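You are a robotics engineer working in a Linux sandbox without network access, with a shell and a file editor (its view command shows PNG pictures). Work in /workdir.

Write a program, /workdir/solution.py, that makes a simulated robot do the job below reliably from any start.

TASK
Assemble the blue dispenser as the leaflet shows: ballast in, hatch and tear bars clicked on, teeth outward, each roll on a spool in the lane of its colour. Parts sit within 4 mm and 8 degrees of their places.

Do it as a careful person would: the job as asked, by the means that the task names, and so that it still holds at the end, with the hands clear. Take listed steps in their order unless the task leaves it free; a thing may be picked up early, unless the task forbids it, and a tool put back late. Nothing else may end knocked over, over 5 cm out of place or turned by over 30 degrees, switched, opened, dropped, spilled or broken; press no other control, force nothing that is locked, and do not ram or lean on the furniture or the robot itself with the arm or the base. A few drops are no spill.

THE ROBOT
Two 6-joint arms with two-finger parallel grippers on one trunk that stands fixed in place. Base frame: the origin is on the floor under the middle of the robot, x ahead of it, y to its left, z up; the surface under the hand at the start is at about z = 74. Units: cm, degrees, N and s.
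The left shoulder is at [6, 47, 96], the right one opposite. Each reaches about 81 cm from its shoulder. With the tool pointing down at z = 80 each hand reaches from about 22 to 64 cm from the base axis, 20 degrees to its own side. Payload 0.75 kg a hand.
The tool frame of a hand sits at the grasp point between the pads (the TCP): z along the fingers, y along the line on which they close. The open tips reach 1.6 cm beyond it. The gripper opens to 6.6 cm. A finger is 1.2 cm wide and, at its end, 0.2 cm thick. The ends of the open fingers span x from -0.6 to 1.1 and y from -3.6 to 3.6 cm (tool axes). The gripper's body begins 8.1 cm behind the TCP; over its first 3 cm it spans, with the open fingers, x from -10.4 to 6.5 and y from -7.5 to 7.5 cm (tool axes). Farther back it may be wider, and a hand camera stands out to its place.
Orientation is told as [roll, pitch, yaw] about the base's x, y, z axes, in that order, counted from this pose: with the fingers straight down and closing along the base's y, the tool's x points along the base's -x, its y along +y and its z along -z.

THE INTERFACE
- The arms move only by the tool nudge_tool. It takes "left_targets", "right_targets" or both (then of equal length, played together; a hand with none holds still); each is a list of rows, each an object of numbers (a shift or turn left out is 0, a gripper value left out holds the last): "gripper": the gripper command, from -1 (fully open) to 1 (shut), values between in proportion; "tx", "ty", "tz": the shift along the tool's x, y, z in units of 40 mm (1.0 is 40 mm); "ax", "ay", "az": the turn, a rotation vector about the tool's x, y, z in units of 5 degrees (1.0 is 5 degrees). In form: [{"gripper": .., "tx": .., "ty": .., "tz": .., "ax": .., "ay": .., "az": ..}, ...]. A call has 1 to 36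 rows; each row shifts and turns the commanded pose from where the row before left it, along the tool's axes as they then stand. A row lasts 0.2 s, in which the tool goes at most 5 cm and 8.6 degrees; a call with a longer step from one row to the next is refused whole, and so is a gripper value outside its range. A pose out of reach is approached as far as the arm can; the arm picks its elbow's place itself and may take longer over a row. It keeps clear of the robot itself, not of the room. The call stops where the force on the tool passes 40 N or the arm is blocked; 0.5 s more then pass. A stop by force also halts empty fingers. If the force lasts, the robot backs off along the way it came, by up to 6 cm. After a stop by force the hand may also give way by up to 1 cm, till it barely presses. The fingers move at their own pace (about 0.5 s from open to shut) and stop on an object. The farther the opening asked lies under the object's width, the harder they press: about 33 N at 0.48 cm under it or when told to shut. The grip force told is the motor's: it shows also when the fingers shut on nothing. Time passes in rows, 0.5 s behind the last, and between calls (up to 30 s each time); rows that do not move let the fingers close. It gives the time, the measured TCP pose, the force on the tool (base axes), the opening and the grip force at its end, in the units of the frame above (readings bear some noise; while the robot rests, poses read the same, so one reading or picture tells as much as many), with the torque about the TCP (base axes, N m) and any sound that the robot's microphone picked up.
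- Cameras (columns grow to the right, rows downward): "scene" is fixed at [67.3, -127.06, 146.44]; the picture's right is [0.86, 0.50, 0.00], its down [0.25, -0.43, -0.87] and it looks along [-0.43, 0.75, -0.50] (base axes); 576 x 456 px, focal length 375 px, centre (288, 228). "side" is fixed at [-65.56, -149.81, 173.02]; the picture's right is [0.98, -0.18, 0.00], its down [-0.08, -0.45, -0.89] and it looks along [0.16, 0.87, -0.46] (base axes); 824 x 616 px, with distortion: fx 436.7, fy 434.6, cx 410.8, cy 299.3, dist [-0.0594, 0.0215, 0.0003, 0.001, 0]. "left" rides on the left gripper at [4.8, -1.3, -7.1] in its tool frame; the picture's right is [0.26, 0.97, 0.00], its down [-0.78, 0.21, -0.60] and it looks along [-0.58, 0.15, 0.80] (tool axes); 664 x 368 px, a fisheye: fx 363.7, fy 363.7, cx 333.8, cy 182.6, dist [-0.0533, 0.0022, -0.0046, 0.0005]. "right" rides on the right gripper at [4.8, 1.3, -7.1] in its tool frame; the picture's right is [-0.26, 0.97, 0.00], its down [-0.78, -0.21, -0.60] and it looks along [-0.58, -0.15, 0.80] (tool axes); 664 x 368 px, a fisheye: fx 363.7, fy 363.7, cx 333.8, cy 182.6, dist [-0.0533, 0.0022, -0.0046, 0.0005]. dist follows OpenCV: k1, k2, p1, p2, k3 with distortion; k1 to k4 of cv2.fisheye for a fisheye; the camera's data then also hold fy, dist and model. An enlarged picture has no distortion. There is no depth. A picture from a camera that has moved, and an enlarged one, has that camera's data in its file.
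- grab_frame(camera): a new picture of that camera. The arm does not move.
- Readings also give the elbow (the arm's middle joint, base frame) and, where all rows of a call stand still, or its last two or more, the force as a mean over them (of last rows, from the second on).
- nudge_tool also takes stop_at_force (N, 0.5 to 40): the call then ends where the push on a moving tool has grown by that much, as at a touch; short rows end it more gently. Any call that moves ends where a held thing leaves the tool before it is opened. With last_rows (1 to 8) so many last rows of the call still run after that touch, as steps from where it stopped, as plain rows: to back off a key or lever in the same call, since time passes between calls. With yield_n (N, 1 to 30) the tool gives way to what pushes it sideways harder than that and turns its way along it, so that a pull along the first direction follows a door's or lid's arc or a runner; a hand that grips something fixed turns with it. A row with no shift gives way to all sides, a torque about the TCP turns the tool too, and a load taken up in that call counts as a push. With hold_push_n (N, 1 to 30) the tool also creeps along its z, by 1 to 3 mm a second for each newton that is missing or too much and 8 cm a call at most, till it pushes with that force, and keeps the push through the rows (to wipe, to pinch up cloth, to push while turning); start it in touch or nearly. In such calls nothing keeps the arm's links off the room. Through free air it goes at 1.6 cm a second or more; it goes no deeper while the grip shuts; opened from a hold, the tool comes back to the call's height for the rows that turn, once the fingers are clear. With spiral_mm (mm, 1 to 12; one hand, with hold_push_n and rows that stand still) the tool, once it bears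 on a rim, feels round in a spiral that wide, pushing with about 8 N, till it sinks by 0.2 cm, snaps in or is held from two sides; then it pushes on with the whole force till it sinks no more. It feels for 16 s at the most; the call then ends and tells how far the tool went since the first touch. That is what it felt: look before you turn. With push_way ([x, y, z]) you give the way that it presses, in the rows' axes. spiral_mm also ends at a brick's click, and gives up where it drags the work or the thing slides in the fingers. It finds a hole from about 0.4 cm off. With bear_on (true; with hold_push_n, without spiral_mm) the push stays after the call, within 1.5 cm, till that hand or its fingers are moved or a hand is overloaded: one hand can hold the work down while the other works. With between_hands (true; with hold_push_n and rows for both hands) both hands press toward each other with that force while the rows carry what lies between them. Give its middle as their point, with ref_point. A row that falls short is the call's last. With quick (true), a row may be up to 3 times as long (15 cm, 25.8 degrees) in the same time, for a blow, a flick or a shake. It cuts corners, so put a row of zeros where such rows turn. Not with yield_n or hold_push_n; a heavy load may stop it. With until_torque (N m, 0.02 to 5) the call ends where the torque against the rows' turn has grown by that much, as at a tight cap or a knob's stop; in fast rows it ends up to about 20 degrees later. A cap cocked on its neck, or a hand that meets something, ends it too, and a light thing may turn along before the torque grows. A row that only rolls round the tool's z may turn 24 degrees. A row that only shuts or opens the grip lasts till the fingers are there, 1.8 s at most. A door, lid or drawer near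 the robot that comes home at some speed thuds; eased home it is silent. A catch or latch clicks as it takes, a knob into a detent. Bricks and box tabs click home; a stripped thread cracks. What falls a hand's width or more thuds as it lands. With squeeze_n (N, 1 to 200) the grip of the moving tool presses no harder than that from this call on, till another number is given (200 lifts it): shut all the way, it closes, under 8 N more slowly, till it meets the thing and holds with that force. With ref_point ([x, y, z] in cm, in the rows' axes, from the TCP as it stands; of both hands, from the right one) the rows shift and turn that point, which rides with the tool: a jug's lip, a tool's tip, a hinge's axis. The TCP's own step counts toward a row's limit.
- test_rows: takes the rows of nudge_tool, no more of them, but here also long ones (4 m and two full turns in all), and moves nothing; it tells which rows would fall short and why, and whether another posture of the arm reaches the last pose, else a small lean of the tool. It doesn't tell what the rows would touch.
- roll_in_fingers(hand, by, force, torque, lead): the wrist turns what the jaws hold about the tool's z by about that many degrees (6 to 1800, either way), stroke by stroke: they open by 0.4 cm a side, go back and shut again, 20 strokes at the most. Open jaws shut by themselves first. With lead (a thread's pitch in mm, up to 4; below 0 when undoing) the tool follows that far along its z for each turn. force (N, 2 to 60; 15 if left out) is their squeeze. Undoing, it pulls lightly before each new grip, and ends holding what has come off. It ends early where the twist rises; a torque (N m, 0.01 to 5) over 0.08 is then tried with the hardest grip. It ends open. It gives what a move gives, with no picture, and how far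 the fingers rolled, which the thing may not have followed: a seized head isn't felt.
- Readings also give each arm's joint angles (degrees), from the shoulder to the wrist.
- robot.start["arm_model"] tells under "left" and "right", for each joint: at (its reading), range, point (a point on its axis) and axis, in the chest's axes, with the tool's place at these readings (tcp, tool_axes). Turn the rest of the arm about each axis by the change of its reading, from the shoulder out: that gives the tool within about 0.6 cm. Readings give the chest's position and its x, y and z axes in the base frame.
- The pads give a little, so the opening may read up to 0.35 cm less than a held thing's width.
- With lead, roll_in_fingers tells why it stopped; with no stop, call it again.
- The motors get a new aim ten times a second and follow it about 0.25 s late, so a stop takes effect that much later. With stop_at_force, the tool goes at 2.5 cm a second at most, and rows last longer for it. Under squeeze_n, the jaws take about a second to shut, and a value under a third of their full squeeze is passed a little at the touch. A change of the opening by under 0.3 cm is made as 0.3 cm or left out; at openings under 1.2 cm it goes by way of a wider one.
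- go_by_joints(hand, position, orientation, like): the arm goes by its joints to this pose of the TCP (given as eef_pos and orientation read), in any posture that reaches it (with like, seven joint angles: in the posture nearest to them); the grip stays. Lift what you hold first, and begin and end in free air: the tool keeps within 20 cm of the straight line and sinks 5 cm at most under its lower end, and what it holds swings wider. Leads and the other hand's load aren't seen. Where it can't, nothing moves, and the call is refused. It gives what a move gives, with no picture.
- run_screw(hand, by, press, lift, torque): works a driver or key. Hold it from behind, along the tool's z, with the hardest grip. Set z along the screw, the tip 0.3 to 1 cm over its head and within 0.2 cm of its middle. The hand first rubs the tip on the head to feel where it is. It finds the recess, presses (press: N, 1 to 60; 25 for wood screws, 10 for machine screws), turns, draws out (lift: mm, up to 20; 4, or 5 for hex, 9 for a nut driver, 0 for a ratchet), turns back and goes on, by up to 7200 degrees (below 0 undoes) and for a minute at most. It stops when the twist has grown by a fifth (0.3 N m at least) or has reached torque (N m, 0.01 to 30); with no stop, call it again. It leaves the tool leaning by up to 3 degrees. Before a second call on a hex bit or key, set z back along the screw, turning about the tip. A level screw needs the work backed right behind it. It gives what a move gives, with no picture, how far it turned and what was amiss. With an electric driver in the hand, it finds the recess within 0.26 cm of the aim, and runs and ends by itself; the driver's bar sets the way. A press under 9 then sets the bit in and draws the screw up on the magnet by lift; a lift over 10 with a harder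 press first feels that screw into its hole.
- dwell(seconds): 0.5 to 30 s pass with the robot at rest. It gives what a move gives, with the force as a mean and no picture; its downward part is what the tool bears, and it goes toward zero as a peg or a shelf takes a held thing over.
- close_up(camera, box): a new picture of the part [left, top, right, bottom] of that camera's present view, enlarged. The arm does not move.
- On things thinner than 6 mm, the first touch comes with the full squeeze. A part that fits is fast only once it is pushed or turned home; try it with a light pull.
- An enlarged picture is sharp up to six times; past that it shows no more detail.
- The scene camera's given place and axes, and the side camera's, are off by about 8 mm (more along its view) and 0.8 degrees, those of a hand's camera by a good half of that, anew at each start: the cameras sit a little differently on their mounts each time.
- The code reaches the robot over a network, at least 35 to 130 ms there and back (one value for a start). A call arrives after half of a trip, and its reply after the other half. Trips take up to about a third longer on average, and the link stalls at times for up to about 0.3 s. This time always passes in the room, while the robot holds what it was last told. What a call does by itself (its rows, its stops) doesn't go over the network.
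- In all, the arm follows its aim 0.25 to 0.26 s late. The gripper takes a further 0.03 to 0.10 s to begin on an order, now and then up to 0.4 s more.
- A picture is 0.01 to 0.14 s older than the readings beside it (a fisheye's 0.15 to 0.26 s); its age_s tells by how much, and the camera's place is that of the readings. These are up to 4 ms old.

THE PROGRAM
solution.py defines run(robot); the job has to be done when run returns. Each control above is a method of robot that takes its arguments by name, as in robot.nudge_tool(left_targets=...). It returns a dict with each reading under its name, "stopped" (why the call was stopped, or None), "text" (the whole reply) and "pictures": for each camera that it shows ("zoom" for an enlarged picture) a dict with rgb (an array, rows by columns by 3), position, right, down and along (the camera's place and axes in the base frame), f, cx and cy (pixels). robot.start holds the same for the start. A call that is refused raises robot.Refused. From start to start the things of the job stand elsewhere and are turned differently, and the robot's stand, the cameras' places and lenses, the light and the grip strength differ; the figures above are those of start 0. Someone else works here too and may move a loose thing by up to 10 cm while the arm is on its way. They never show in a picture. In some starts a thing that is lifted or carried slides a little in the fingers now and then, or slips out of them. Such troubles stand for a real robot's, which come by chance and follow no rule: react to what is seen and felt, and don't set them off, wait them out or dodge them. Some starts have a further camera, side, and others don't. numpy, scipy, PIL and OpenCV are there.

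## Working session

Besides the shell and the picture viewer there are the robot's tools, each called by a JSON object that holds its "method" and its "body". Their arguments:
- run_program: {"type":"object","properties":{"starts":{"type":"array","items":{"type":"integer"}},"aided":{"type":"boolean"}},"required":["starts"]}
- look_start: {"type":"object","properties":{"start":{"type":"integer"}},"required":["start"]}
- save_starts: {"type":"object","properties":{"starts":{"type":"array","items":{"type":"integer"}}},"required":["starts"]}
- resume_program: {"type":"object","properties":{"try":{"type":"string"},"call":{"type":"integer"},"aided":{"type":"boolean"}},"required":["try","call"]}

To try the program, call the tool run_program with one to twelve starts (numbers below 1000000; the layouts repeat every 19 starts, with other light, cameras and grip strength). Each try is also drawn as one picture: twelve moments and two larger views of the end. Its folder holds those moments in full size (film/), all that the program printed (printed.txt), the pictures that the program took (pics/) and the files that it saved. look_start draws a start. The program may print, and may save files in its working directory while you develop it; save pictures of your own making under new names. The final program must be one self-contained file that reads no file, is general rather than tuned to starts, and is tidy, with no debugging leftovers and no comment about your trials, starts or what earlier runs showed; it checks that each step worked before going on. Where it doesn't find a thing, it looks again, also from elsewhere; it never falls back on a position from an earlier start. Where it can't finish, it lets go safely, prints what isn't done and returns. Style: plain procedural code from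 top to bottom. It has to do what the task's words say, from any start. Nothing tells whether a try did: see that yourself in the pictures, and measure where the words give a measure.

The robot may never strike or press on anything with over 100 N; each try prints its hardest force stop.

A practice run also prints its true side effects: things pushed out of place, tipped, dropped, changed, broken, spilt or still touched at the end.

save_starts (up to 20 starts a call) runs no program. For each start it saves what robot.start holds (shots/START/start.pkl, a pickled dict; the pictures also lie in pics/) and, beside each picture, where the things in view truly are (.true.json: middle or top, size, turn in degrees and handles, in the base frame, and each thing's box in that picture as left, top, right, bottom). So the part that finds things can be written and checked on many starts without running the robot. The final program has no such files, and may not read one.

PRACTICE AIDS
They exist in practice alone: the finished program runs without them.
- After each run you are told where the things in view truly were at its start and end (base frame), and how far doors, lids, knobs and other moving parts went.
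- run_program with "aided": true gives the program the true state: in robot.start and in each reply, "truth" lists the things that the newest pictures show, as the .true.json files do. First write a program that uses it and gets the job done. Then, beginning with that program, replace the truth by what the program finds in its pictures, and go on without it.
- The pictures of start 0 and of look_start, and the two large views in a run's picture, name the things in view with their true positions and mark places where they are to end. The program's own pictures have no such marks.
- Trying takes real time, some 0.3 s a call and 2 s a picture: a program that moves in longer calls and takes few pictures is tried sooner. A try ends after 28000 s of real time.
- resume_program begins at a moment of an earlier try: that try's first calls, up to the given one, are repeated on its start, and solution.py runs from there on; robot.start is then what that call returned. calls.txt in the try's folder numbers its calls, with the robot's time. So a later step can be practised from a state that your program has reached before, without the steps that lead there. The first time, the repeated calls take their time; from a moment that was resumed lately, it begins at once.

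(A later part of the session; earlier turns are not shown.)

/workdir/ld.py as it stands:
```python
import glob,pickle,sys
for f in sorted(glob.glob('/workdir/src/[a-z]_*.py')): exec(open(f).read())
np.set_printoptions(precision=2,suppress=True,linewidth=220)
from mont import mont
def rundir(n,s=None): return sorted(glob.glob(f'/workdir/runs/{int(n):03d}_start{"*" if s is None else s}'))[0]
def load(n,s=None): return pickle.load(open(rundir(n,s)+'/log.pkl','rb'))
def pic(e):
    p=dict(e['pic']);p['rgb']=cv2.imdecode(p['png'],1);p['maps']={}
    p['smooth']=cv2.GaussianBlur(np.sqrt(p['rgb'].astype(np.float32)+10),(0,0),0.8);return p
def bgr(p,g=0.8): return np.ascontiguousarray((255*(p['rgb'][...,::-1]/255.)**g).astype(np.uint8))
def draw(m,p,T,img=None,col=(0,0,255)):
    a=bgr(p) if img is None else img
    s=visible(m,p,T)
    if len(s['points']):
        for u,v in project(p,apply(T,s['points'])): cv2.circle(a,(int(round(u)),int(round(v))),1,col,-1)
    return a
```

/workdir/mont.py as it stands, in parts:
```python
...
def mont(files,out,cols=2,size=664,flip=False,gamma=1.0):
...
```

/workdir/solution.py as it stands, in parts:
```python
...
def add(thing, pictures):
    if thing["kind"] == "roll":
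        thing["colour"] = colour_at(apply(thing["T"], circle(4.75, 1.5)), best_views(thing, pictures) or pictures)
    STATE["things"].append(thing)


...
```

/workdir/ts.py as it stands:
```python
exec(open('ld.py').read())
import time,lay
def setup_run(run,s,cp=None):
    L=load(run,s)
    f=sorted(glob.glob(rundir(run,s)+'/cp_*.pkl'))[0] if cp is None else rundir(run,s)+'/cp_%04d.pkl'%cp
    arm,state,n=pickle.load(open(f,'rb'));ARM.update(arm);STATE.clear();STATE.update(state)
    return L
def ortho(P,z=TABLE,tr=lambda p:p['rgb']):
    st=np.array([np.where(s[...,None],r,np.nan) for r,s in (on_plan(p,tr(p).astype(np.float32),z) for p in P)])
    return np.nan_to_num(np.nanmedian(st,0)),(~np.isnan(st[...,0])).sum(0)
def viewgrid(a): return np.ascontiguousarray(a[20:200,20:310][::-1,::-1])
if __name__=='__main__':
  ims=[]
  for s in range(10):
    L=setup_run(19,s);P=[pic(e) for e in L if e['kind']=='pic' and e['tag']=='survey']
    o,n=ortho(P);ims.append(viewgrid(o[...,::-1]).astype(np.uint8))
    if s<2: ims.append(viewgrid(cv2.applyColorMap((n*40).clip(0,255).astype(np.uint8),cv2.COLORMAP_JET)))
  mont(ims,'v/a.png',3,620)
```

{"method": "run_program", "body": {"starts": [100,101,102,103,104,105,106,107,108,109,110,111]}}

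```text
start 100: the program ran to its end; ended at 1014 s after 473 calls; force stops 0; side effects: none; picture: runs/035_start100/film.png
truly, at the start (base frame, cm): blue dispenser body middle [52.4, -20.2, 78.6], turned 104.0 degrees; axle spool middle [36.9, -4.2, 76.7], turned 95.0 degrees; cream stay tape roll middle [70.8, -42.8, 75.5], turned -68.0 degrees; axle spool middle [46.9, -3.3, 76.7], turned 95.0 degrees; purple stay tape roll middle [55.6, 11.2, 75.5], turned 8.0 degrees; axle spool middle [56.9, -2.5, 76.7], turned 95.0 degrees; red stay tape roll middle [33.4, 7.8, 75.5], turned 179.0 degrees; iron ballast weight middle [68.1, -60.6, 75.0], turned -19.0 degrees; steel tear bar middle [60.3, -40.7, 74.5], turned -45.0 degrees; steel tear bar middle [68.6, -31.1, 74.5], turned -69.0 degrees; steel tear bar middle [54.6, -36.4, 74.5], turned -172.0 degrees; black ballast hatch middle [51.7, -55.1, 74.9], turned -10.0 degrees; spool board middle [46.9, -3.3, 74.6], turned -85.0 degrees
truly, at the end (base frame, cm): blue dispenser body middle [52.3, -20.3, 78.6], turned 104.0 degrees; axle spool middle [50.0, -26.8, 81.2], turned 14.0 degrees; cream stay tape roll middle [50.0, -26.8, 81.0], turned -166.0 degrees; axle spool middle [48.6, -21.0, 81.2], turned -166.0 degrees; purple stay tape roll middle [48.6, -21.0, 81.0], turned 14.0 degrees; axle spool middle [47.4, -15.7, 81.2], turned 14.0 degrees; red stay tape roll middle [47.4, -15.8, 81.0], turned 14.0 degrees; iron ballast weight middle [57.6, -18.9, 76.4], turned 104.0 degrees; steel tear bar middle [61.8, -18.0, 81.8], turned 105.0 degrees; steel tear bar middle [60.4, -12.5, 81.8], turned 104.0 degrees; steel tear bar middle [63.1, -23.4, 81.8], turned 104.0 degrees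; black ballast hatch middle [57.5, -19.0, 78.5], turned -76.0 degrees

start 101: the program ran to its end; ended at 978 s after 455 calls; force stops 0; side effects: none; picture: runs/035_start101/film.png
truly, at the start (base frame, cm): blue dispenser body middle [56.8, -13.8, 78.6], turned -66.0 degrees; axle spool middle [38.1, 5.2, 76.7], turned 98.0 degrees; cream stay tape roll middle [73.5, -39.4, 75.5], turned 164.0 degrees; axle spool middle [48.0, 6.6, 76.7], turned 98.0 degrees; purple stay tape roll middle [46.0, 19.0, 75.5], turned 11.0 degrees; axle spool middle [58.4, 24.5, 76.2], turned -21.0 degrees; red stay tape roll middle [32.4, 17.1, 75.5], turned -157.0 degrees; iron ballast weight middle [40.9, -29.7, 75.0], turned 47.0 degrees; steel tear bar middle [52.6, -40.9, 74.5], turned -131.0 degrees; steel tear bar middle [39.8, -12.9, 74.5], turned 47.0 degrees; steel tear bar middle [56.7, -49.4, 74.5], turned 131.0 degrees; black ballast hatch middle [59.2, -29.8, 74.9], turned 4.0 degrees; spool board middle [48.0, 6.6, 74.6], turned -82.0 degrees
truly, at the end (base frame, cm): blue dispenser body middle [56.6, -13.9, 78.6], turned -66.0 degrees; axle spool middle [57.8, -7.4, 81.2], turned -156.0 degrees; cream stay tape roll middle [57.8, -7.4, 81.0], turned 24.0 degrees; axle spool middle [60.0, -12.4, 81.2], turned -156.0 degrees; purple stay tape roll middle [60.0, -12.4, 81.1], turned -155.0 degrees; axle spool middle [62.3, -17.4, 81.2], turned -156.0 degrees; red stay tape roll middle [62.3, -17.4, 81.1], turned -156.0 degrees; iron ballast weight middle [51.6, -16.1, 76.4], turned 114.0 degrees; steel tear bar middle [45.4, -12.9, 81.8], turned -65.0 degrees; steel tear bar middle [50.0, -23.1, 81.8], turned -66.0 degrees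; steel tear bar middle [47.7, -18.0, 81.8], turned -65.0 degrees; black ballast hatch middle [51.7, -16.1, 78.5], turned -66.0 degrees
Looking again, as the roll slipped out of the fingers.

start 102: the program ran to its end; ended at 2496 s after 859 calls; force stops 0; side effects: lane spool1 on the floor; picture: runs/035_start102/film.png
truly, at the start (base frame, cm): blue dispenser body middle [53.1, 4.9, 78.6], turned -88.0 degrees; axle spool middle [34.7, -3.5, 76.2], turned -179.0 degrees; cream stay tape roll middle [62.8, -37.0, 75.5], turned -34.0 degrees; axle spool middle [41.8, 20.3, 76.7], turned 98.0 degrees; purple stay tape roll middle [56.8, 33.8, 75.5], turned -177.0 degrees; axle spool middle [51.8, 21.7, 76.7], turned 98.0 degrees; red stay tape roll middle [37.7, 34.3, 75.5], turned -28.0 degrees; iron ballast weight middle [44.5, -20.3, 75.0], turned 99.0 degrees; steel tear bar middle [53.9, -10.8, 74.5], turned 103.0 degrees; steel tear bar middle [48.0, -8.8, 74.5], turned -142.0 degrees; steel tear bar middle [31.6, -15.2, 74.5], turned 72.0 degrees; black ballast hatch middle [55.9, -18.4, 74.9], turned -149.0 degrees; spool board middle [41.8, 20.3, 74.6], turned -82.0 degrees
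truly, at the end (base frame, cm): blue dispenser body middle [53.1, 4.9, 78.6], turned -89.0 degrees; axle spool middle [-36.2, 36.2, 2.2], turned 56.0 degrees; cream stay tape roll middle [56.7, 10.5, 81.0], turned -179.0 degrees; axle spool middle [56.7, 10.5, 81.2], turned -178.0 degrees; purple stay tape roll middle [56.8, 5.0, 81.1], turned 0.0 degrees; axle spool middle [56.8, 5.0, 81.2], turned 1.0 degrees; red stay tape roll middle [41.8, -27.0, 75.5], turned 37.0 degrees; iron ballast weight middle [47.7, 4.7, 76.4], turned 91.0 degrees; steel tear bar middle [43.4, 4.7, 81.8], turned -89.0 degrees; steel tear bar middle [43.3, 10.3, 81.8], turned -89.0 degrees; steel tear bar middle [43.5, -0.9, 81.8], turned -88.0 degrees; black ballast hatch middle [47.8, 4.8, 78.5], turned -88.0 degrees; long partition middle [40.3, -58.7, 76.8], turned -88.0 degrees; long partition middle [44.8, -58.5, 76.8], turned -88.0 degrees; short partition middle [49.3, -58.4, 76.8], turned -88.0 degrees; spool board middle [41.4, 20.5, 74.6], turned -82.0 degrees
Looking again, as the spool slipped out of the fingers.
Looking again, as no spool stands ready in the board.
Looking again, as no spool stands ready in the board.
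Looking again, as no spool stands ready in the board.
Looking again, as no spool stands ready in the board.
Looking again, as no spool stands ready in the board.
Stopped, as a step failed again and again. Not done: the roll of lane 3.

start 103: the program ran to its end; ended at 931 s after 463 calls; force stops 0; side effects: none; picture: runs/035_start103/film.png
truly, at the start (base frame, cm): blue dispenser body middle [38.7, -7.8, 78.6], turned -100.0 degrees; axle spool middle [35.1, 11.9, 76.7], turned 73.0 degrees; cream stay tape roll middle [50.8, -47.5, 75.5], turned -94.0 degrees; axle spool middle [44.7, 9.0, 76.7], turned 73.0 degrees; purple stay tape roll middle [70.2, 19.6, 75.5], turned 145.0 degrees; axle spool middle [54.2, 6.0, 76.7], turned 73.0 degrees; red stay tape roll middle [43.1, 23.8, 75.5], turned 127.0 degrees; iron ballast weight middle [50.1, -31.1, 75.0], turned 23.0 degrees; steel tear bar middle [52.6, -16.1, 74.5], turned 93.0 degrees; steel tear bar middle [39.7, -41.7, 74.5], turned 85.0 degrees; steel tear bar middle [36.3, -25.0, 74.5], turned -138.0 degrees; black ballast hatch middle [32.7, -37.3, 74.9], turned -98.0 degrees; spool board middle [44.7, 9.0, 74.6], turned -107.0 degrees; dispenser leaflet middle [70.8, -14.4, 87.3], turned -101.0 degrees
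truly, at the end (base frame, cm): blue dispenser body middle [38.4, -8.0, 78.6], turned -98.0 degrees; axle spool middle [42.9, -3.2, 81.2], turned -8.0 degrees; cream stay tape roll middle [42.9, -3.2, 81.0], turned -8.0 degrees; axle spool middle [41.4, -14.0, 81.2], turned -9.0 degrees; purple stay tape roll middle [42.2, -8.4, 81.1], turned -8.0 degrees; axle spool middle [42.2, -8.4, 81.2], turned 172.0 degrees; red stay tape roll middle [41.3, -14.0, 81.1], turned 171.0 degrees; iron ballast weight middle [33.2, -7.2, 76.4], turned 82.0 degrees; steel tear bar middle [28.8, -6.6, 81.8], turned -98.0 degrees; steel tear bar middle [29.6, -1.1, 81.8], turned -98.0 degrees; steel tear bar middle [28.0, -12.2, 81.8], turned -98.0 degrees; black ballast hatch middle [33.1, -7.3, 78.5], turned -98.0 degrees; long partition middle [23.9, -65.0, 76.8], turned -101.0 degrees; long partition middle [28.3, -65.9, 76.8], turned -101.0 degrees; short partition middle [32.8, -66.8, 76.8], turned -101.0 degrees; short partition middle [37.2, -67.7, 76.8], turned -101.0 degrees

start 104: the program ran to its end; ended at 1033 s after 458 calls; force stops 0; side effects: none; picture: runs/035_start104/film.png
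truly, at the start (base frame, cm): blue dispenser body middle [42.9, -0.1, 78.6], turned -83.0 degrees; axle spool middle [28.9, 14.5, 76.7], turned 93.0 degrees; cream stay tape roll middle [51.9, -40.3, 75.5], turned 179.0 degrees; axle spool middle [38.9, 15.1, 76.7], turned 93.0 degrees; purple stay tape roll middle [55.8, 32.3, 75.5], turned 149.0 degrees; axle spool middle [48.9, 15.7, 76.7], turned 93.0 degrees; red stay tape roll middle [29.7, 26.0, 75.5], turned -84.0 degrees; iron ballast weight middle [34.5, -32.2, 75.0], turned -164.0 degrees; steel tear bar middle [60.6, -16.8, 74.5], turned 140.0 degrees; steel tear bar middle [59.7, -7.8, 74.5], turned -27.0 degrees; steel tear bar middle [41.8, -23.7, 74.5], turned 71.0 degrees; black ballast hatch middle [48.6, -19.7, 74.9], turned 105.0 degrees; spool board middle [38.9, 15.1, 74.6], turned -87.0 degrees
truly, at the end (base frame, cm): blue dispenser body middle [42.9, -0.2, 78.6], turned -83.0 degrees; axle spool middle [45.9, 6.0, 81.2], turned 7.0 degrees; cream stay tape roll middle [45.9, 6.0, 81.1], turned 7.0 degrees; axle spool middle [46.6, 0.1, 81.2], turned 8.0 degrees; purple stay tape roll middle [46.6, 0.0, 81.0], turned 7.0 degrees; axle spool middle [47.3, -5.2, 81.2], turned 8.0 degrees; red stay tape roll middle [47.4, -5.3, 81.1], turned -172.0 degrees; iron ballast weight middle [37.6, -0.8, 76.4], turned -83.0 degrees; steel tear bar middle [32.5, 4.1, 81.8], turned -83.0 degrees; steel tear bar middle [34.0, -7.0, 81.8], turned -83.0 degrees; steel tear bar middle [33.3, -1.4, 81.8], turned -83.0 degrees; black ballast hatch middle [37.6, -0.9, 78.5], turned 97.0 degrees; long partition middle [42.3, -62.7, 76.8], turned -84.0 degrees; long partition middle [46.8, -62.2, 76.8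], turned -84.0 degrees; spool board middle [38.1, 15.4, 74.6], turned -87.0 degrees; short partition middle [51.3, -61.7, 76.8], turned -84.0 degrees

start 105: the program ran to its end; ended at 1053 s after 484 calls; force stops 0; side effects: none; picture: runs/035_start105/film.png
truly, at the start (base frame, cm): blue dispenser body middle [53.5, 0.6, 78.6], turned 4.0 degrees; axle spool middle [32.9, 19.5, 76.7], turned 89.0 degrees; cream stay tape roll middle [54.7, -34.8, 75.5], turned -169.0 degrees; axle spool middle [31.4, 4.6, 76.2], turned 117.0 degrees; purple stay tape roll middle [50.8, 30.8, 75.5], turned -87.0 degrees; axle spool middle [52.9, 19.0, 76.7], turned 89.0 degrees; red stay tape roll middle [35.7, 34.2, 75.5], turned 121.0 degrees; iron ballast weight middle [35.1, -23.4, 75.0], turned -86.0 degrees; steel tear bar middle [45.9, -16.4, 74.5], turned 89.0 degrees; steel tear bar middle [33.8, -39.0, 74.5], turned -71.0 degrees; steel tear bar middle [27.8, -26.8, 74.5], turned -1.0 degrees; black ballast hatch middle [36.2, -12.9, 74.9], turned 9.0 degrees; spool board middle [42.9, 19.3, 74.6], turned -91.0 degrees
truly, at the end (base frame, cm): blue dispenser body middle [53.5, 0.3, 78.6], turned 4.0 degrees; axle spool middle [47.8, 3.7, 81.2], turned 94.0 degrees; cream stay tape roll middle [47.8, 3.7, 81.1], turned 94.0 degrees; axle spool middle [58.9, 4.4, 81.2], turned 94.0 degrees; purple stay tape roll middle [53.1, 4.1, 81.0], turned -86.0 degrees; axle spool middle [53.1, 4.1, 81.2], turned 94.0 degrees; red stay tape roll middle [58.9, 4.4, 81.0], turned -86.0 degrees; iron ballast weight middle [53.8, -5.0, 76.4], turned -176.0 degrees; steel tear bar middle [59.7, -9.0, 81.8], turned 5.0 degrees; steel tear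 bar middle [54.1, -9.4, 81.8], turned 4.0 degrees; steel tear bar middle [48.5, -9.8, 81.8], turned 3.0 degrees; black ballast hatch middle [53.8, -5.0, 78.5], turned 4.0 degrees; long partition middle [35.6, -61.2, 76.8], turned -89.0 degrees; long partition middle [40.1, -61.1, 76.8], turned -89.0 degrees; short partition middle [44.6, -61.0, 76.8], turned -89.0 degrees; slotted partition stand middle [44.6, -61.0, 75.0], turned -89.0 degrees

start 106: the program ran to its end; ended at 1214 s after 568 calls; force stops 0; side effects: none; picture: runs/035_start106/film.png
truly, at the start (base frame, cm): blue dispenser body middle [42.4, -6.0, 78.6], turned 87.0 degrees; axle spool middle [38.5, 10.7, 76.7], turned 86.0 degrees; cream stay tape roll middle [66.2, -42.6, 75.5], turned -10.0 degrees; axle spool middle [48.5, 10.0, 76.7], turned 86.0 degrees; purple stay tape roll middle [55.0, 23.5, 75.5], turned 113.0 degrees; axle spool middle [61.9, -9.0, 76.2], turned -109.0 degrees; red stay tape roll middle [37.7, 27.7, 75.5], turned -72.0 degrees; iron ballast weight middle [39.6, -30.0, 75.0], turned -14.0 degrees; steel tear bar middle [34.9, -37.5, 74.5], turned 139.0 degrees; steel tear bar middle [34.6, -23.8, 74.5], turned -50.0 degrees; steel tear bar middle [50.0, -26.0, 74.5], turned 40.0 degrees; black ballast hatch middle [60.8, -21.5, 74.9], turned -29.0 degrees; spool board middle [48.5, 10.0, 74.6], turned -94.0 degrees
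truly, at the end (base frame, cm): blue dispenser body middle [42.4, -6.0, 78.6], turned 87.0 degrees; axle spool middle [38.4, -11.3, 81.2], turned -3.0 degrees; cream stay tape roll middle [38.4, -11.3, 81.1], turned -3.0 degrees; axle spool middle [38.6, -6.0, 81.2], turned 177.0 degrees; purple stay tape roll middle [38.6, -6.0, 81.0], turned 177.0 degrees; axle spool middle [39.0, -0.1, 81.2], turned -3.0 degrees; red stay tape roll middle [39.0, -0.1, 81.0], turned 177.0 degrees; iron ballast weight middle [47.7, -6.4, 76.4], turned -93.0 degrees; steel tear bar middle [52.1, -6.6, 81.8], turned 87.0 degrees; steel tear bar middle [51.8, -12.2, 81.8], turned 87.0 degrees; steel tear bar middle [52.5, -1.0, 81.8], turned 87.0 degrees; black ballast hatch middle [47.8, -6.3, 78.5], turned 87.0 degrees; long partition middle [36.5, -67.4, 76.8], turned -92.0 degrees; long partition middle [41.0, -67.6, 76.8], turned -92.0 degrees; short partition middle [45.5, -67.8, 76.8], turned -92.0 degrees; slotted partition stand middle [45.5, -67.8, 75.0], turned -92.0 degrees
Looking again, as the bar slipped out of the fingers.

start 107: the program ran to its end; ended at 1034 s after 499 calls; force stops 0; side effects: none; picture: runs/035_start107/film.png
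truly, at the start (base frame, cm): blue dispenser body middle [49.9, -14.9, 78.6], turned -101.0 degrees; axle spool middle [38.1, 3.0, 76.7], turned 101.0 degrees; cream stay tape roll middle [64.9, -47.4, 75.5], turned -23.0 degrees; axle spool middle [34.8, -31.1, 76.2], turned -89.0 degrees; purple stay tape roll middle [66.3, 21.9, 75.5], turned 53.0 degrees; axle spool middle [57.7, 6.9, 76.7], turned 101.0 degrees; red stay tape roll middle [45.0, 19.4, 75.5], turned -7.0 degrees; iron ballast weight middle [50.1, -34.7, 75.0], turned -15.0 degrees; steel tear bar middle [47.4, -41.6, 74.5], turned -50.0 degrees; steel tear bar middle [32.2, -4.5, 74.5], turned 19.0 degrees; steel tear bar middle [33.9, -52.1, 74.5], turned -159.0 degrees; black ballast hatch middle [68.9, -19.0, 74.9], turned 71.0 degrees; spool board middle [47.9, 5.0, 74.6], turned -79.0 degrees
truly, at the end (base frame, cm): blue dispenser body middle [49.8, -14.9, 78.6], turned -100.0 degrees; axle spool middle [54.5, -10.2, 81.2], turned 169.0 degrees; cream stay tape roll middle [54.5, -10.3, 81.1], turned 169.0 degrees; axle spool middle [52.5, -21.2, 81.2], turned -10.0 degrees; purple stay tape roll middle [53.4, -15.8, 81.1], turned 170.0 degrees; axle spool middle [53.4, -15.7, 81.2], turned -10.0 degrees; red stay tape roll middle [52.6, -21.2, 81.0], turned 169.0 degrees; iron ballast weight middle [44.5, -13.9, 76.4], turned 80.0 degrees; steel tear bar middle [41.3, -7.7, 81.8], turned -100.0 degrees; steel tear bar middle [39.3, -18.7, 81.8], turned -100.0 degrees; steel tear bar middle [40.3, -13.2, 81.8], turned -100.0 degrees; black ballast hatch middle [44.6, -13.9, 78.5], turned -100.0 degrees; long partition middle [38.0, -71.8, 76.8], turned -93.0 degrees; long partition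 middle [42.5, -72.0, 76.8], turned -93.0 degrees; short partition middle [47.0, -72.3, 76.8], turned -93.0 degrees; slotted partition stand middle [47.0, -72.3, 75.0], turned -93.0 degrees

start 108: the program ran to its end; ended at 1041 s after 486 calls; force stops 0; side effects: none; picture: runs/035_start108/film.png
truly, at the start (base frame, cm): blue dispenser body middle [47.5, -0.7, 78.6], turned -11.0 degrees; axle spool middle [41.7, 18.0, 76.7], turned 83.0 degrees; cream stay tape roll middle [54.0, -32.4, 75.5], turned 77.0 degrees; axle spool middle [51.7, 16.7, 76.7], turned 83.0 degrees; purple stay tape roll middle [67.1, 29.1, 75.5], turned -161.0 degrees; axle spool middle [61.6, 15.4, 76.7], turned 83.0 degrees; red stay tape roll middle [50.1, 30.4, 75.5], turned -107.0 degrees; iron ballast weight middle [33.4, -6.4, 75.0], turned 76.0 degrees; steel tear bar middle [44.8, -35.9, 74.5], turned -97.0 degrees; steel tear bar middle [64.5, -34.7, 74.5], turned -51.0 degrees; steel tear bar middle [62.5, -42.5, 74.5], turned 93.0 degrees; black ballast hatch middle [39.1, -19.3, 74.9], turned -51.0 degrees; spool board middle [51.7, 16.7, 74.6], turned -97.0 degrees
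truly, at the end (base frame, cm): blue dispenser body middle [47.6, -0.7, 78.6], turned -11.0 degrees; axle spool middle [43.0, 4.1, 81.2], turned -102.0 degrees; cream stay tape roll middle [43.0, 4.0, 81.0], turned 78.0 degrees; axle spool middle [48.2, 3.1, 81.2], turned -101.0 degrees; purple stay tape roll middle [48.2, 3.1, 81.1], turned 79.0 degrees; axle spool middle [53.9, 1.9, 81.2], turned -101.0 degrees; red stay tape roll middle [53.9, 1.9, 81.1], turned -101.0 degrees; iron ballast weight middle [46.6, -5.9, 76.4], turned 169.0 degrees; steel tear bar middle [40.1, -9.1, 81.8], turned -11.0 degrees; steel tear bar middle [51.1, -11.3, 81.8], turned -11.0 degrees; steel tear bar middle [45.6, -10.2, 81.8], turned -11.0 degrees; black ballast hatch middle [46.5, -5.9, 78.5], turned -11.0 degrees; long partition middle [28.9, -58.3, 76.8], turned -103.0 degrees; long partition middle [33.2, -59.3, 76.8], turned -103.0 degrees; short partition middle [37.6, -60.3, 76.8], turned -103.0 degrees; slotted partition stand middle [37.6, -60.3, 75.0], turned -103.0 degrees

start 109: the program ran to its end; ended at 1161 s after 509 calls; force stops 0; side effects: none; picture: runs/035_start109/film.png
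truly, at the start (base frame, cm): blue dispenser body middle [52.4, 7.1, 78.6], turned -66.0 degrees; axle spool middle [37.8, 24.9, 76.7], turned 91.0 degrees; cream stay tape roll middle [51.9, -26.5, 75.5], turned -59.0 degrees; axle spool middle [47.8, 25.2, 76.7], turned 91.0 degrees; purple stay tape roll middle [41.7, 37.8, 75.5], turned -85.0 degrees; axle spool middle [57.8, 25.4, 76.7], turned 91.0 degrees; red stay tape roll middle [26.8, 36.9, 75.5], turned -139.0 degrees; iron ballast weight middle [38.4, -13.5, 75.0], turned -157.0 degrees; steel tear bar middle [35.9, 1.3, 74.5], turned -79.0 degrees; steel tear bar middle [65.2, -21.7, 74.5], turned -164.0 degrees; steel tear bar middle [35.0, -21.0, 74.5], turned 13.0 degrees; black ballast hatch middle [28.1, 6.8, 74.9], turned -75.0 degrees; spool board middle [47.8, 25.2, 74.6], turned -89.0 degrees; dispenser leaflet middle [77.8, 19.0, 87.3], turned -90.0 degrees
truly, at the end (base frame, cm): blue dispenser body middle [52.3, 7.2, 78.6], turned -66.0 degrees; axle spool middle [53.5, 13.8, 81.2], turned -156.0 degrees; cream stay tape roll middle [53.6, 13.8, 81.1], turned 24.0 degrees; axle spool middle [55.8, 8.7, 81.2], turned -156.0 degrees; purple stay tape roll middle [55.8, 8.7, 81.0], turned 24.0 degrees; axle spool middle [58.0, 3.7, 81.2], turned -156.0 degrees; red stay tape roll middle [58.0, 3.7, 81.1], turned -156.0 degrees; iron ballast weight middle [47.4, 5.0, 76.4], turned -66.0 degrees; steel tear bar middle [41.2, 8.4, 81.8], turned -66.0 degrees; steel tear bar middle [43.4, 3.3, 81.8], turned -66.0 degrees; steel tear bar middle [45.7, -1.8, 81.8], turned -66.0 degrees; black ballast hatch middle [47.4, 5.1, 78.5], turned -66.0 degrees; long partition middle [42.8, -52.0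, 76.8], turned -83.0 degrees; long partition middle [47.3, -51.5, 76.8], turned -83.0 degrees; short partition middle [51.7, -51.0, 76.8], turned -83.0 degrees; slotted partition stand middle [51.7, -51.0, 75.0], turned -83.0 degrees
Looking again, as the bar is not where it was.

start 110: the program ran to its end; ended at 976 s after 464 calls; force stops 0; side effects: none; picture: runs/035_start110/film.png
truly, at the start (base frame, cm): blue dispenser body middle [42.1, -10.0, 78.6], turned 176.0 degrees; axle spool middle [52.0, 20.3, 76.2], turned 5.0 degrees; cream stay tape roll middle [65.8, -39.2, 75.5], turned 20.0 degrees; axle spool middle [49.2, 6.3, 76.7], turned 89.0 degrees; purple stay tape roll middle [67.3, 23.3, 75.5], turned 44.0 degrees; axle spool middle [59.2, 6.0, 76.7], turned 89.0 degrees; red stay tape roll middle [37.9, 21.9, 75.5], turned 18.0 degrees; iron ballast weight middle [48.5, -53.4, 75.0], turned 86.0 degrees; steel tear bar middle [52.4, -30.5, 74.5], turned -133.0 degrees; steel tear bar middle [35.1, -25.6, 74.5], turned 142.0 degrees; steel tear bar middle [43.5, -44.4, 74.5], turned 175.0 degrees; black ballast hatch middle [58.8, -11.3, 74.9], turned -25.0 degrees; spool board middle [49.2, 6.3, 74.6], turned -91.0 degrees
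truly, at the end (base frame, cm): blue dispenser body middle [42.1, -10.0, 78.6], turned 176.0 degrees; axle spool middle [36.3, -13.4, 81.2], turned 85.0 degrees; cream stay tape roll middle [47.2, -14.1, 81.1], turned 86.0 degrees; axle spool middle [47.2, -14.1, 81.2], turned 86.0 degrees; purple stay tape roll middle [41.9, -13.7, 81.1], turned -95.0 degrees; axle spool middle [41.9, -13.7, 81.2], turned 85.0 degrees; red stay tape roll middle [36.3, -13.3, 81.1], turned 85.0 degrees; iron ballast weight middle [42.5, -4.8, 76.4], turned -4.0 degrees; steel tear bar middle [48.5, -0.8, 81.8], turned 176.0 degrees; steel tear bar middle [37.3, 0.1, 81.8], turned 176.0 degrees; steel tear bar middle [42.9, -0.3, 81.8], turned 176.0 degrees; black ballast hatch middle [42.5, -4.7, 78.5], turned -4.0 degrees; long partition middle [38.8, -71.8, 76.8], turned -91.0 degrees; long partition middle [43.3, -71.9, 76.8], turned -91.0 degrees; short partition middle [47.8, -72.0, 76.8], turned -91.0 degrees; slotted partition stand middle [47.8, -72.0, 75.0], turned -91.0 degrees

start 111: the program ran to its end; ended at 946 s after 443 calls; force stops 0; side effects: none; picture: runs/035_start111/film.png
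truly, at the start (base frame, cm): blue dispenser body middle [42.3, -4.4, 78.6], turned -103.0 degrees; axle spool middle [37.9, 13.4, 76.7], turned 76.0 degrees; cream stay tape roll middle [61.4, -29.6, 75.5], turned -78.0 degrees; axle spool middle [47.6, 11.1, 76.7], turned 76.0 degrees; purple stay tape roll middle [64.5, 23.2, 75.5], turned -81.0 degrees; axle spool middle [57.3, 8.7, 76.7], turned 76.0 degrees; red stay tape roll middle [38.8, 28.1, 75.5], turned 159.0 degrees; iron ballast weight middle [31.0, -23.2, 75.0], turned 75.0 degrees; steel tear bar middle [35.6, -35.4, 74.5], turned -147.0 degrees; steel tear bar middle [41.9, -29.5, 74.5], turned -166.0 degrees; steel tear bar middle [28.3, -38.8, 74.5], turned -173.0 degrees; black ballast hatch middle [46.9, -22.3, 74.9], turned -33.0 degrees; spool board middle [47.6, 11.1, 74.6], turned -104.0 degrees
truly, at the end (base frame, cm): blue dispenser body middle [42.2, -4.5, 78.6], turned -102.0 degrees; axle spool middle [47.1, 0.3, 81.2], turned 168.0 degrees; cream stay tape roll middle [47.0, 0.4, 81.0], turned 168.0 degrees; axle spool middle [45.8, -5.3, 81.2], turned 168.0 degrees; purple stay tape roll middle [45.8, -5.2, 81.1], turned -12.0 degrees; axle spool middle [44.8, -10.6, 81.2], turned 168.0 degrees; red stay tape roll middle [44.7, -10.6, 81.1], turned -13.0 degrees; iron ballast weight middle [37.0, -3.2, 76.4], turned 78.0 degrees; steel tear bar middle [31.5, -7.8, 81.8], turned -102.0 degrees; steel tear bar middle [33.9, 3.1, 81.8], turned -102.0 degrees; steel tear bar middle [32.7, -2.4, 81.8], turned -102.0 degrees; black ballast hatch middle [37.0, -3.3, 78.5], turned 78.0 degrees; long partition middle [27.6, -64.0, 76.8], turned -100.0 degrees; long partition middle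 [32.0, -64.8, 76.8], turned -100.0 degrees; short partition middle [36.4, -65.6, 76.8], turned -100.0 degrees; slotted partition stand middle [36.4, -65.6, 75.0], turned -100.0 degrees
Looking again, as the bar is not where it was.
```

View /workdir/runs/035_start102/film.png

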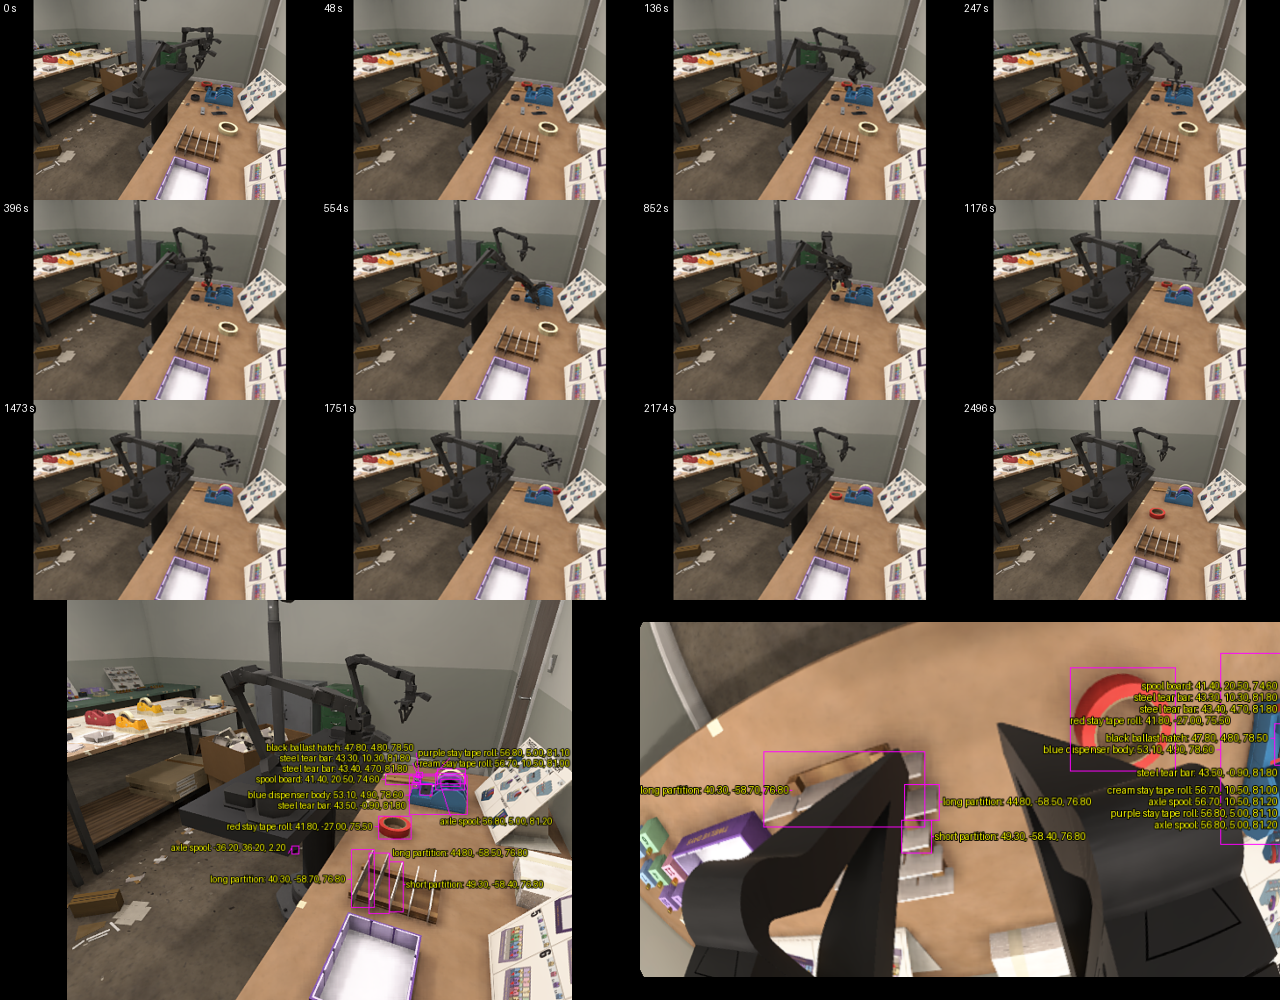

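```bash
cd /workdir; cp solution.py old/solution_035.py; ls runs/035_start102; ls runs/035_start102/pics | wc -l; ls runs/035_start102/pics | grep png | tr '\n' ' ' | cut -c1-3000; echo; grep -n grab_frame runs/035_start102/calls.txt | awk '{print $1,$2}' | tr '\n' ' ' | cut -c1-900
```

```text
calls.txt
film
film.png
pics
printed.txt
solution.py
524
000_left.png 000_right.png 000_scene.png 000_side.png 004_right.png 006_zoom.png 010_zoom.png 012_zoom.png 015_zoom.png 018_zoom.png 020_zoom.png 023_zoom.png 025_zoom.png 029_zoom.png 032_zoom.png 034_zoom.png 037_zoom.png 039_zoom.png 042_zoom.png 044_zoom.png 047_left.png 049_left.png 052_left.png 054_left.png 056_left.png 059_left.png 061_left.png 063_left.png 066_left.png 070_right.png 072_right.png 074_right.png 077_right.png 079_right.png 081_right.png 084_zoom.png 091_zoom.png 094_zoom.png 103_zoom.png 109_zoom.png 112_zoom.png 124_zoom.png 133_zoom.png 142_zoom.png 146_zoom.png 152_zoom.png 155_zoom.png 164_zoom.png 170_zoom.png 172_zoom.png 176_zoom.png 185_zoom.png 189_zoom.png 195_zoom.png 199_zoom.png 206_zoom.png 214_zoom.png 217_zoom.png 220_zoom.png 226_zoom.png 228_zoom.png 237_zoom.png 243_zoom.png 246_zoom.png 254_zoom.png 261_zoom.png 268_zoom.png 271_zoom.png 275_zoom.png 277_zoom.png 283_zoom.png 286_zoom.png 294_zoom.png 301_zoom.png 304_zoom.png 310_zoom.png 318_zoom.png 326_zoom.png 329_zoom.png 338_zoom.png 340_zoom.png 348_zoom.png 357_zoom.png 359_zoom.png 361_zoom.png 372_zoom.png 376_zoom.png 378_zoom.png 384_zoom.png 387_zoom.png 390_zoom.png 398_zoom.png 402_zoom.png 404_zoom.png 415_zoom.png 418_zoom.png 420_zoom.png 442_zoom.png 444_zoom.png 450_zoom.png 452_zoom.png 454_zoom.png 461_zoom.png 464_zoom.png 467_zoom.png 473_zoom.png 475_zoom.png 477_zoom.png 485_zoom.png 491_zoom.png 493_zoom.png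 503_zoom.png 507_zoom.png 510_zoom.png 515_zoom.png 521_zoom.png 523_zoom.png 529_zoom.png 533_left.png 535_left.png 537_left.png 540_left.png 542_left.png 544_left.png 546_left.png 548_left.png 550_left.png 553_right.png 555_right.png 557_right.png 559_right.png 561_right.png 563_right.png 566_zoom.png 569_zoom.png 571_zoom.png 573_zoom.png 575_zoom.png 579_zoom.png 581_zoom.png 583_zoom.png 586_zoom.png 590_zoom.png 597_zoom.png 599_zoom.png 607_left.png 609_left.png 611_left.png 613_left.png 615_left.png 617_left.png 619_left.png 621_left.png 623_left.png 626_right.png 628_right.png 630_right.png 633_right.png 635_right.png 637_right.png 640_zoom.png 642_zoom.png 644_zoom.png 646_zoom.png 649_zoom.png 652_zoom.png 654_zoom.png 656_zoom.png 659_zoom.png 663_zoom.png 666_zoom.png 668_zoom.png 670_zoom.png 676_zoom.png 678_zoom.png 687_left.png 689_left.png 691_left.png 693_left.png 695_left.png 697_left.png 699_left.png 701_left.png 703_left.png 706_right.png 708_right.png 710_right.png 712_right.png 714_right.png 716_right.png 719_zoom.png 721_zoom.png 723_zoom.png 726_zoom.png 729_zoom.png 731_zoom.png 733_zoom.png 736_zoom.png 740_zoom.png 743_zoom.png 745_zoom.png 747_zoom.png 757_zoom.png 759_zoom.png 768_left.png 770_left.png 772_left.png 774_left.png 776_left.png 778_left.png 780_left.png 782_left.png 784_left.png 787_right.png 789_right.png 791_right.png 793_right.png 795_right.png 797_right.png 800_zoom.png 802_zoom.png 804_zoom.png 806_zoom.png 809_zoom.png 812_zoom.png 814_zoom.png 816_zoom.png 818_zoom.png 820

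3:3 7.5 37:37 105.7 39:39 108.2 41:41 111.7 43:43 113.7 45:45 117.2 47:47 120.3 49:49 122.8 51:51 125.4 53:53 127.7 56:56 136.2 58:58 138.8 60:60 141.1 62:62 143.4 64:64 145.9 66:66 150.4 487:487 1102.6 489:489 1105.6 491:491 1109.5 493:493 1111.8 495:495 1113.9 497:497 1116.0 499:499 1118.2 501:501 1120.5 503:503 1122.2 506:506 1131.4 508:508 1133.3 510:510 1135.6 512:512 1137.8 514:514 1140.1 516:516 1142.4 557:557 1346.9 559:559 1349.2 561:561 1353.5 563:563 1355.7 565:565 1357.6 567:567 1359.9 569:569 1362.4 571:571 1364.7 573:573 1366.8 576:576 1376.6 578:578 1378.9 580:580 1381.0 582:582 1383.5 584:584 1385.8 586:586 1388.2 633:633 1660.5 635:635 1663.0 637:637 1665.8 639:639 1668.1 641:641 1670.2 643:643 1672.2 645:645 1674.7 647:647 1677.0 649:649 1678.8 652:652 1688.5 654:654 1690.6 656:656 1692.8 658:658 1695.1 660:660 1697.2 662:662 1699.6 711:711 1941.3 713:713 1945.0 715:715
```

```bash
cd /workdir && sed -n 472,490p runs/035_start102/calls.txt; python3 - <<'E'
import cv2,json
from mont import mont
ims=[]
for n in ('521_zoom','523_zoom','529_zoom','566_zoom','553_right','550_left'):
    im=cv2.imread(f'runs/035_start102/pics/{n}.png');j=json.load(open(f'runs/035_start102/pics/{n}.json'));print(n,j['position'],j['along'])
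    cv2.putText(im,n,(4,24),0,.8,(0,255,255),2);ims.append(im)
mont(ims,'v/a.png',3,500)
E
```

```text
472 1066.1 s nudge_tool
473 1068.7 s nudge_tool
474 1070.3 s nudge_tool
475 1070.4 s close_up
476 1081.6 s nudge_tool
477 1081.6 s close_up
478 1083.2 s nudge_tool
479 1084.4 s nudge_tool
480 1085.4 s nudge_tool
481 1087.1 s nudge_tool
482 1088.9 s nudge_tool
483 1089.0 s close_up
484 1096.5 s nudge_tool
485 1099.7 s nudge_tool
486 1102.5 s nudge_tool
487 1102.6 s grab_frame
488 1105.6 s nudge_tool
489 1105.6 s grab_frame
490 1109.5 s nudge_tool
521_zoom [52.35, 5.78, 95.86] [0.0747, -0.1402, -0.9873]
523_zoom [30.46, 1.1, 87.43] [0.5131, -0.5899, -0.6235]
529_zoom [30.15, 1.27, 88.03] [0.4979, -0.5791, -0.6456]
566_zoom [53.95, 27.05, 97.13] [0.0524, 0.1579, -0.986]
553_right [60.22, -16.25, 111.07] [0.1222, -0.1574, -0.98]
550_left [55.34, 7.71, 110.48] [0.3244, -0.0141, -0.9458]
```

View /workdir/v/a.png

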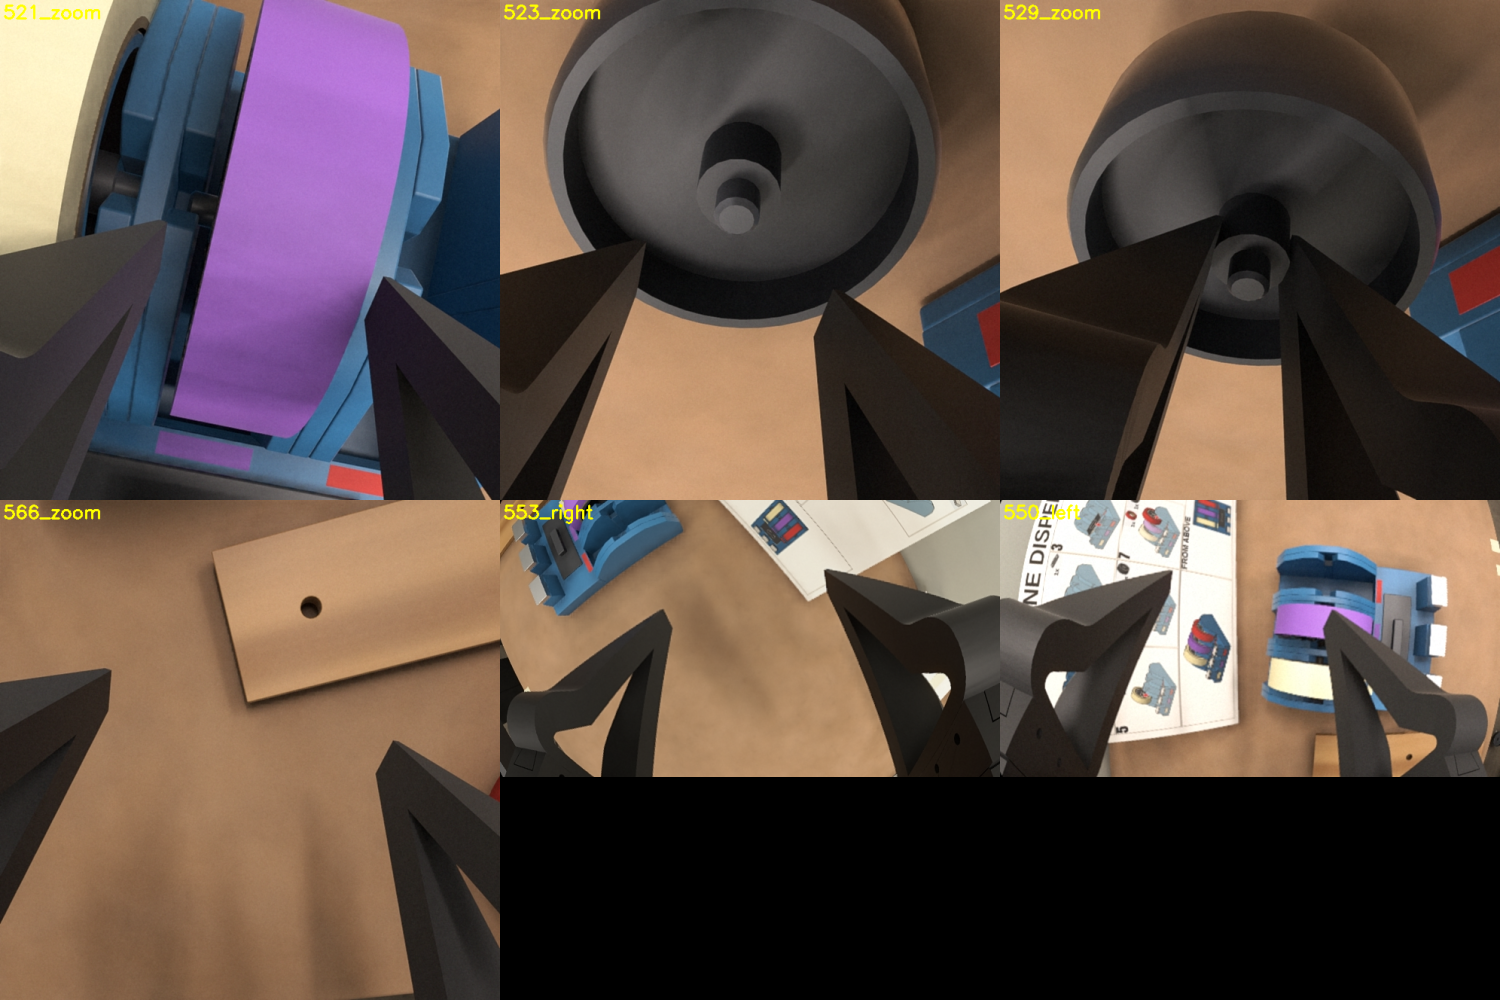

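```bash
cd /workdir && python3 - <<'E'
exec(open('/workdir/ld.py').read())
import re,os
nr=0
for d in sorted(glob.glob('runs/0[23]*_start*')):
    if not os.path.exists(d+'/trace.txt') or 'DROPS' in open(d+'/solution.py').read(): continue
    nr+=1;seen=set()
    for l in open(d+'/trace.txt'):
        m=re.match(r' *(\d+) +!! (\w+) the (\w+) slipped',l)
        if m and m.group(1) not in seen: seen.add(m.group(1));print(d,*m.groups())
print(nr)
E
for s in 101 106; do awk '/grab_frame/ && $1>80 {print $1; exit}' runs/035_start$s/calls.txt | while read n; do sed -n $((n-12)),$((n))p runs/035_start$s/calls.txt | tr '\n' ';'; echo; done; done; cat th.py
```

```text
runs/020_start0 75 line_up ballast
runs/020_start3 422 line_up roll
runs/025_start15 417 take roll
runs/032_start45 168 take bar
runs/032_start45 349 take bar
runs/032_start45 533 take roll
runs/032_start45 674 peek roll
runs/033_start58 76 take ballast
runs/033_start60 414 take roll
runs/034_start89 427 peek roll
82
186 401.0 s close_up;187 408.0 s nudge_tool;188 408.1 s close_up;189 409.4 s nudge_tool;190 411.2 s nudge_tool;191 413.0 s nudge_tool;192 414.2 s nudge_tool;193 415.1 s nudge_tool;194 416.9 s nudge_tool;195 419.3 s nudge_tool;196 423.5 s nudge_tool;197 426.5 s nudge_tool;198 426.6 s grab_frame;
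181 370.5 s close_up;182 371.9 s nudge_tool;183 373.6 s nudge_tool;184 374.8 s nudge_tool;185 376.0 s nudge_tool;186 377.2 s nudge_tool;187 378.9 s nudge_tool;188 380.8 s nudge_tool;189 380.9 s close_up;190 383.2 s nudge_tool;191 387.4 s nudge_tool;192 389.8 s nudge_tool;193 389.9 s grab_frame;
exec(open('ts.py').read().split("if __name__")[0])
KN=(('body', 'body'), ('weight', 'ballast'), ('hatch', 'hatch'), ('tear', 'bar'), ('board', 'board'), ('roll', 'roll'), ('axle', 'spool'))
def truths(s):
    o=[]
    for t in lay.truth(s%19):
        k=[b for a,b in KN if a in t['name'] and 'bundle' not in t['name']]
        if k: o.append((k[0],np.array(t['centre']),t['yaw'],t['name']))
    return o
```

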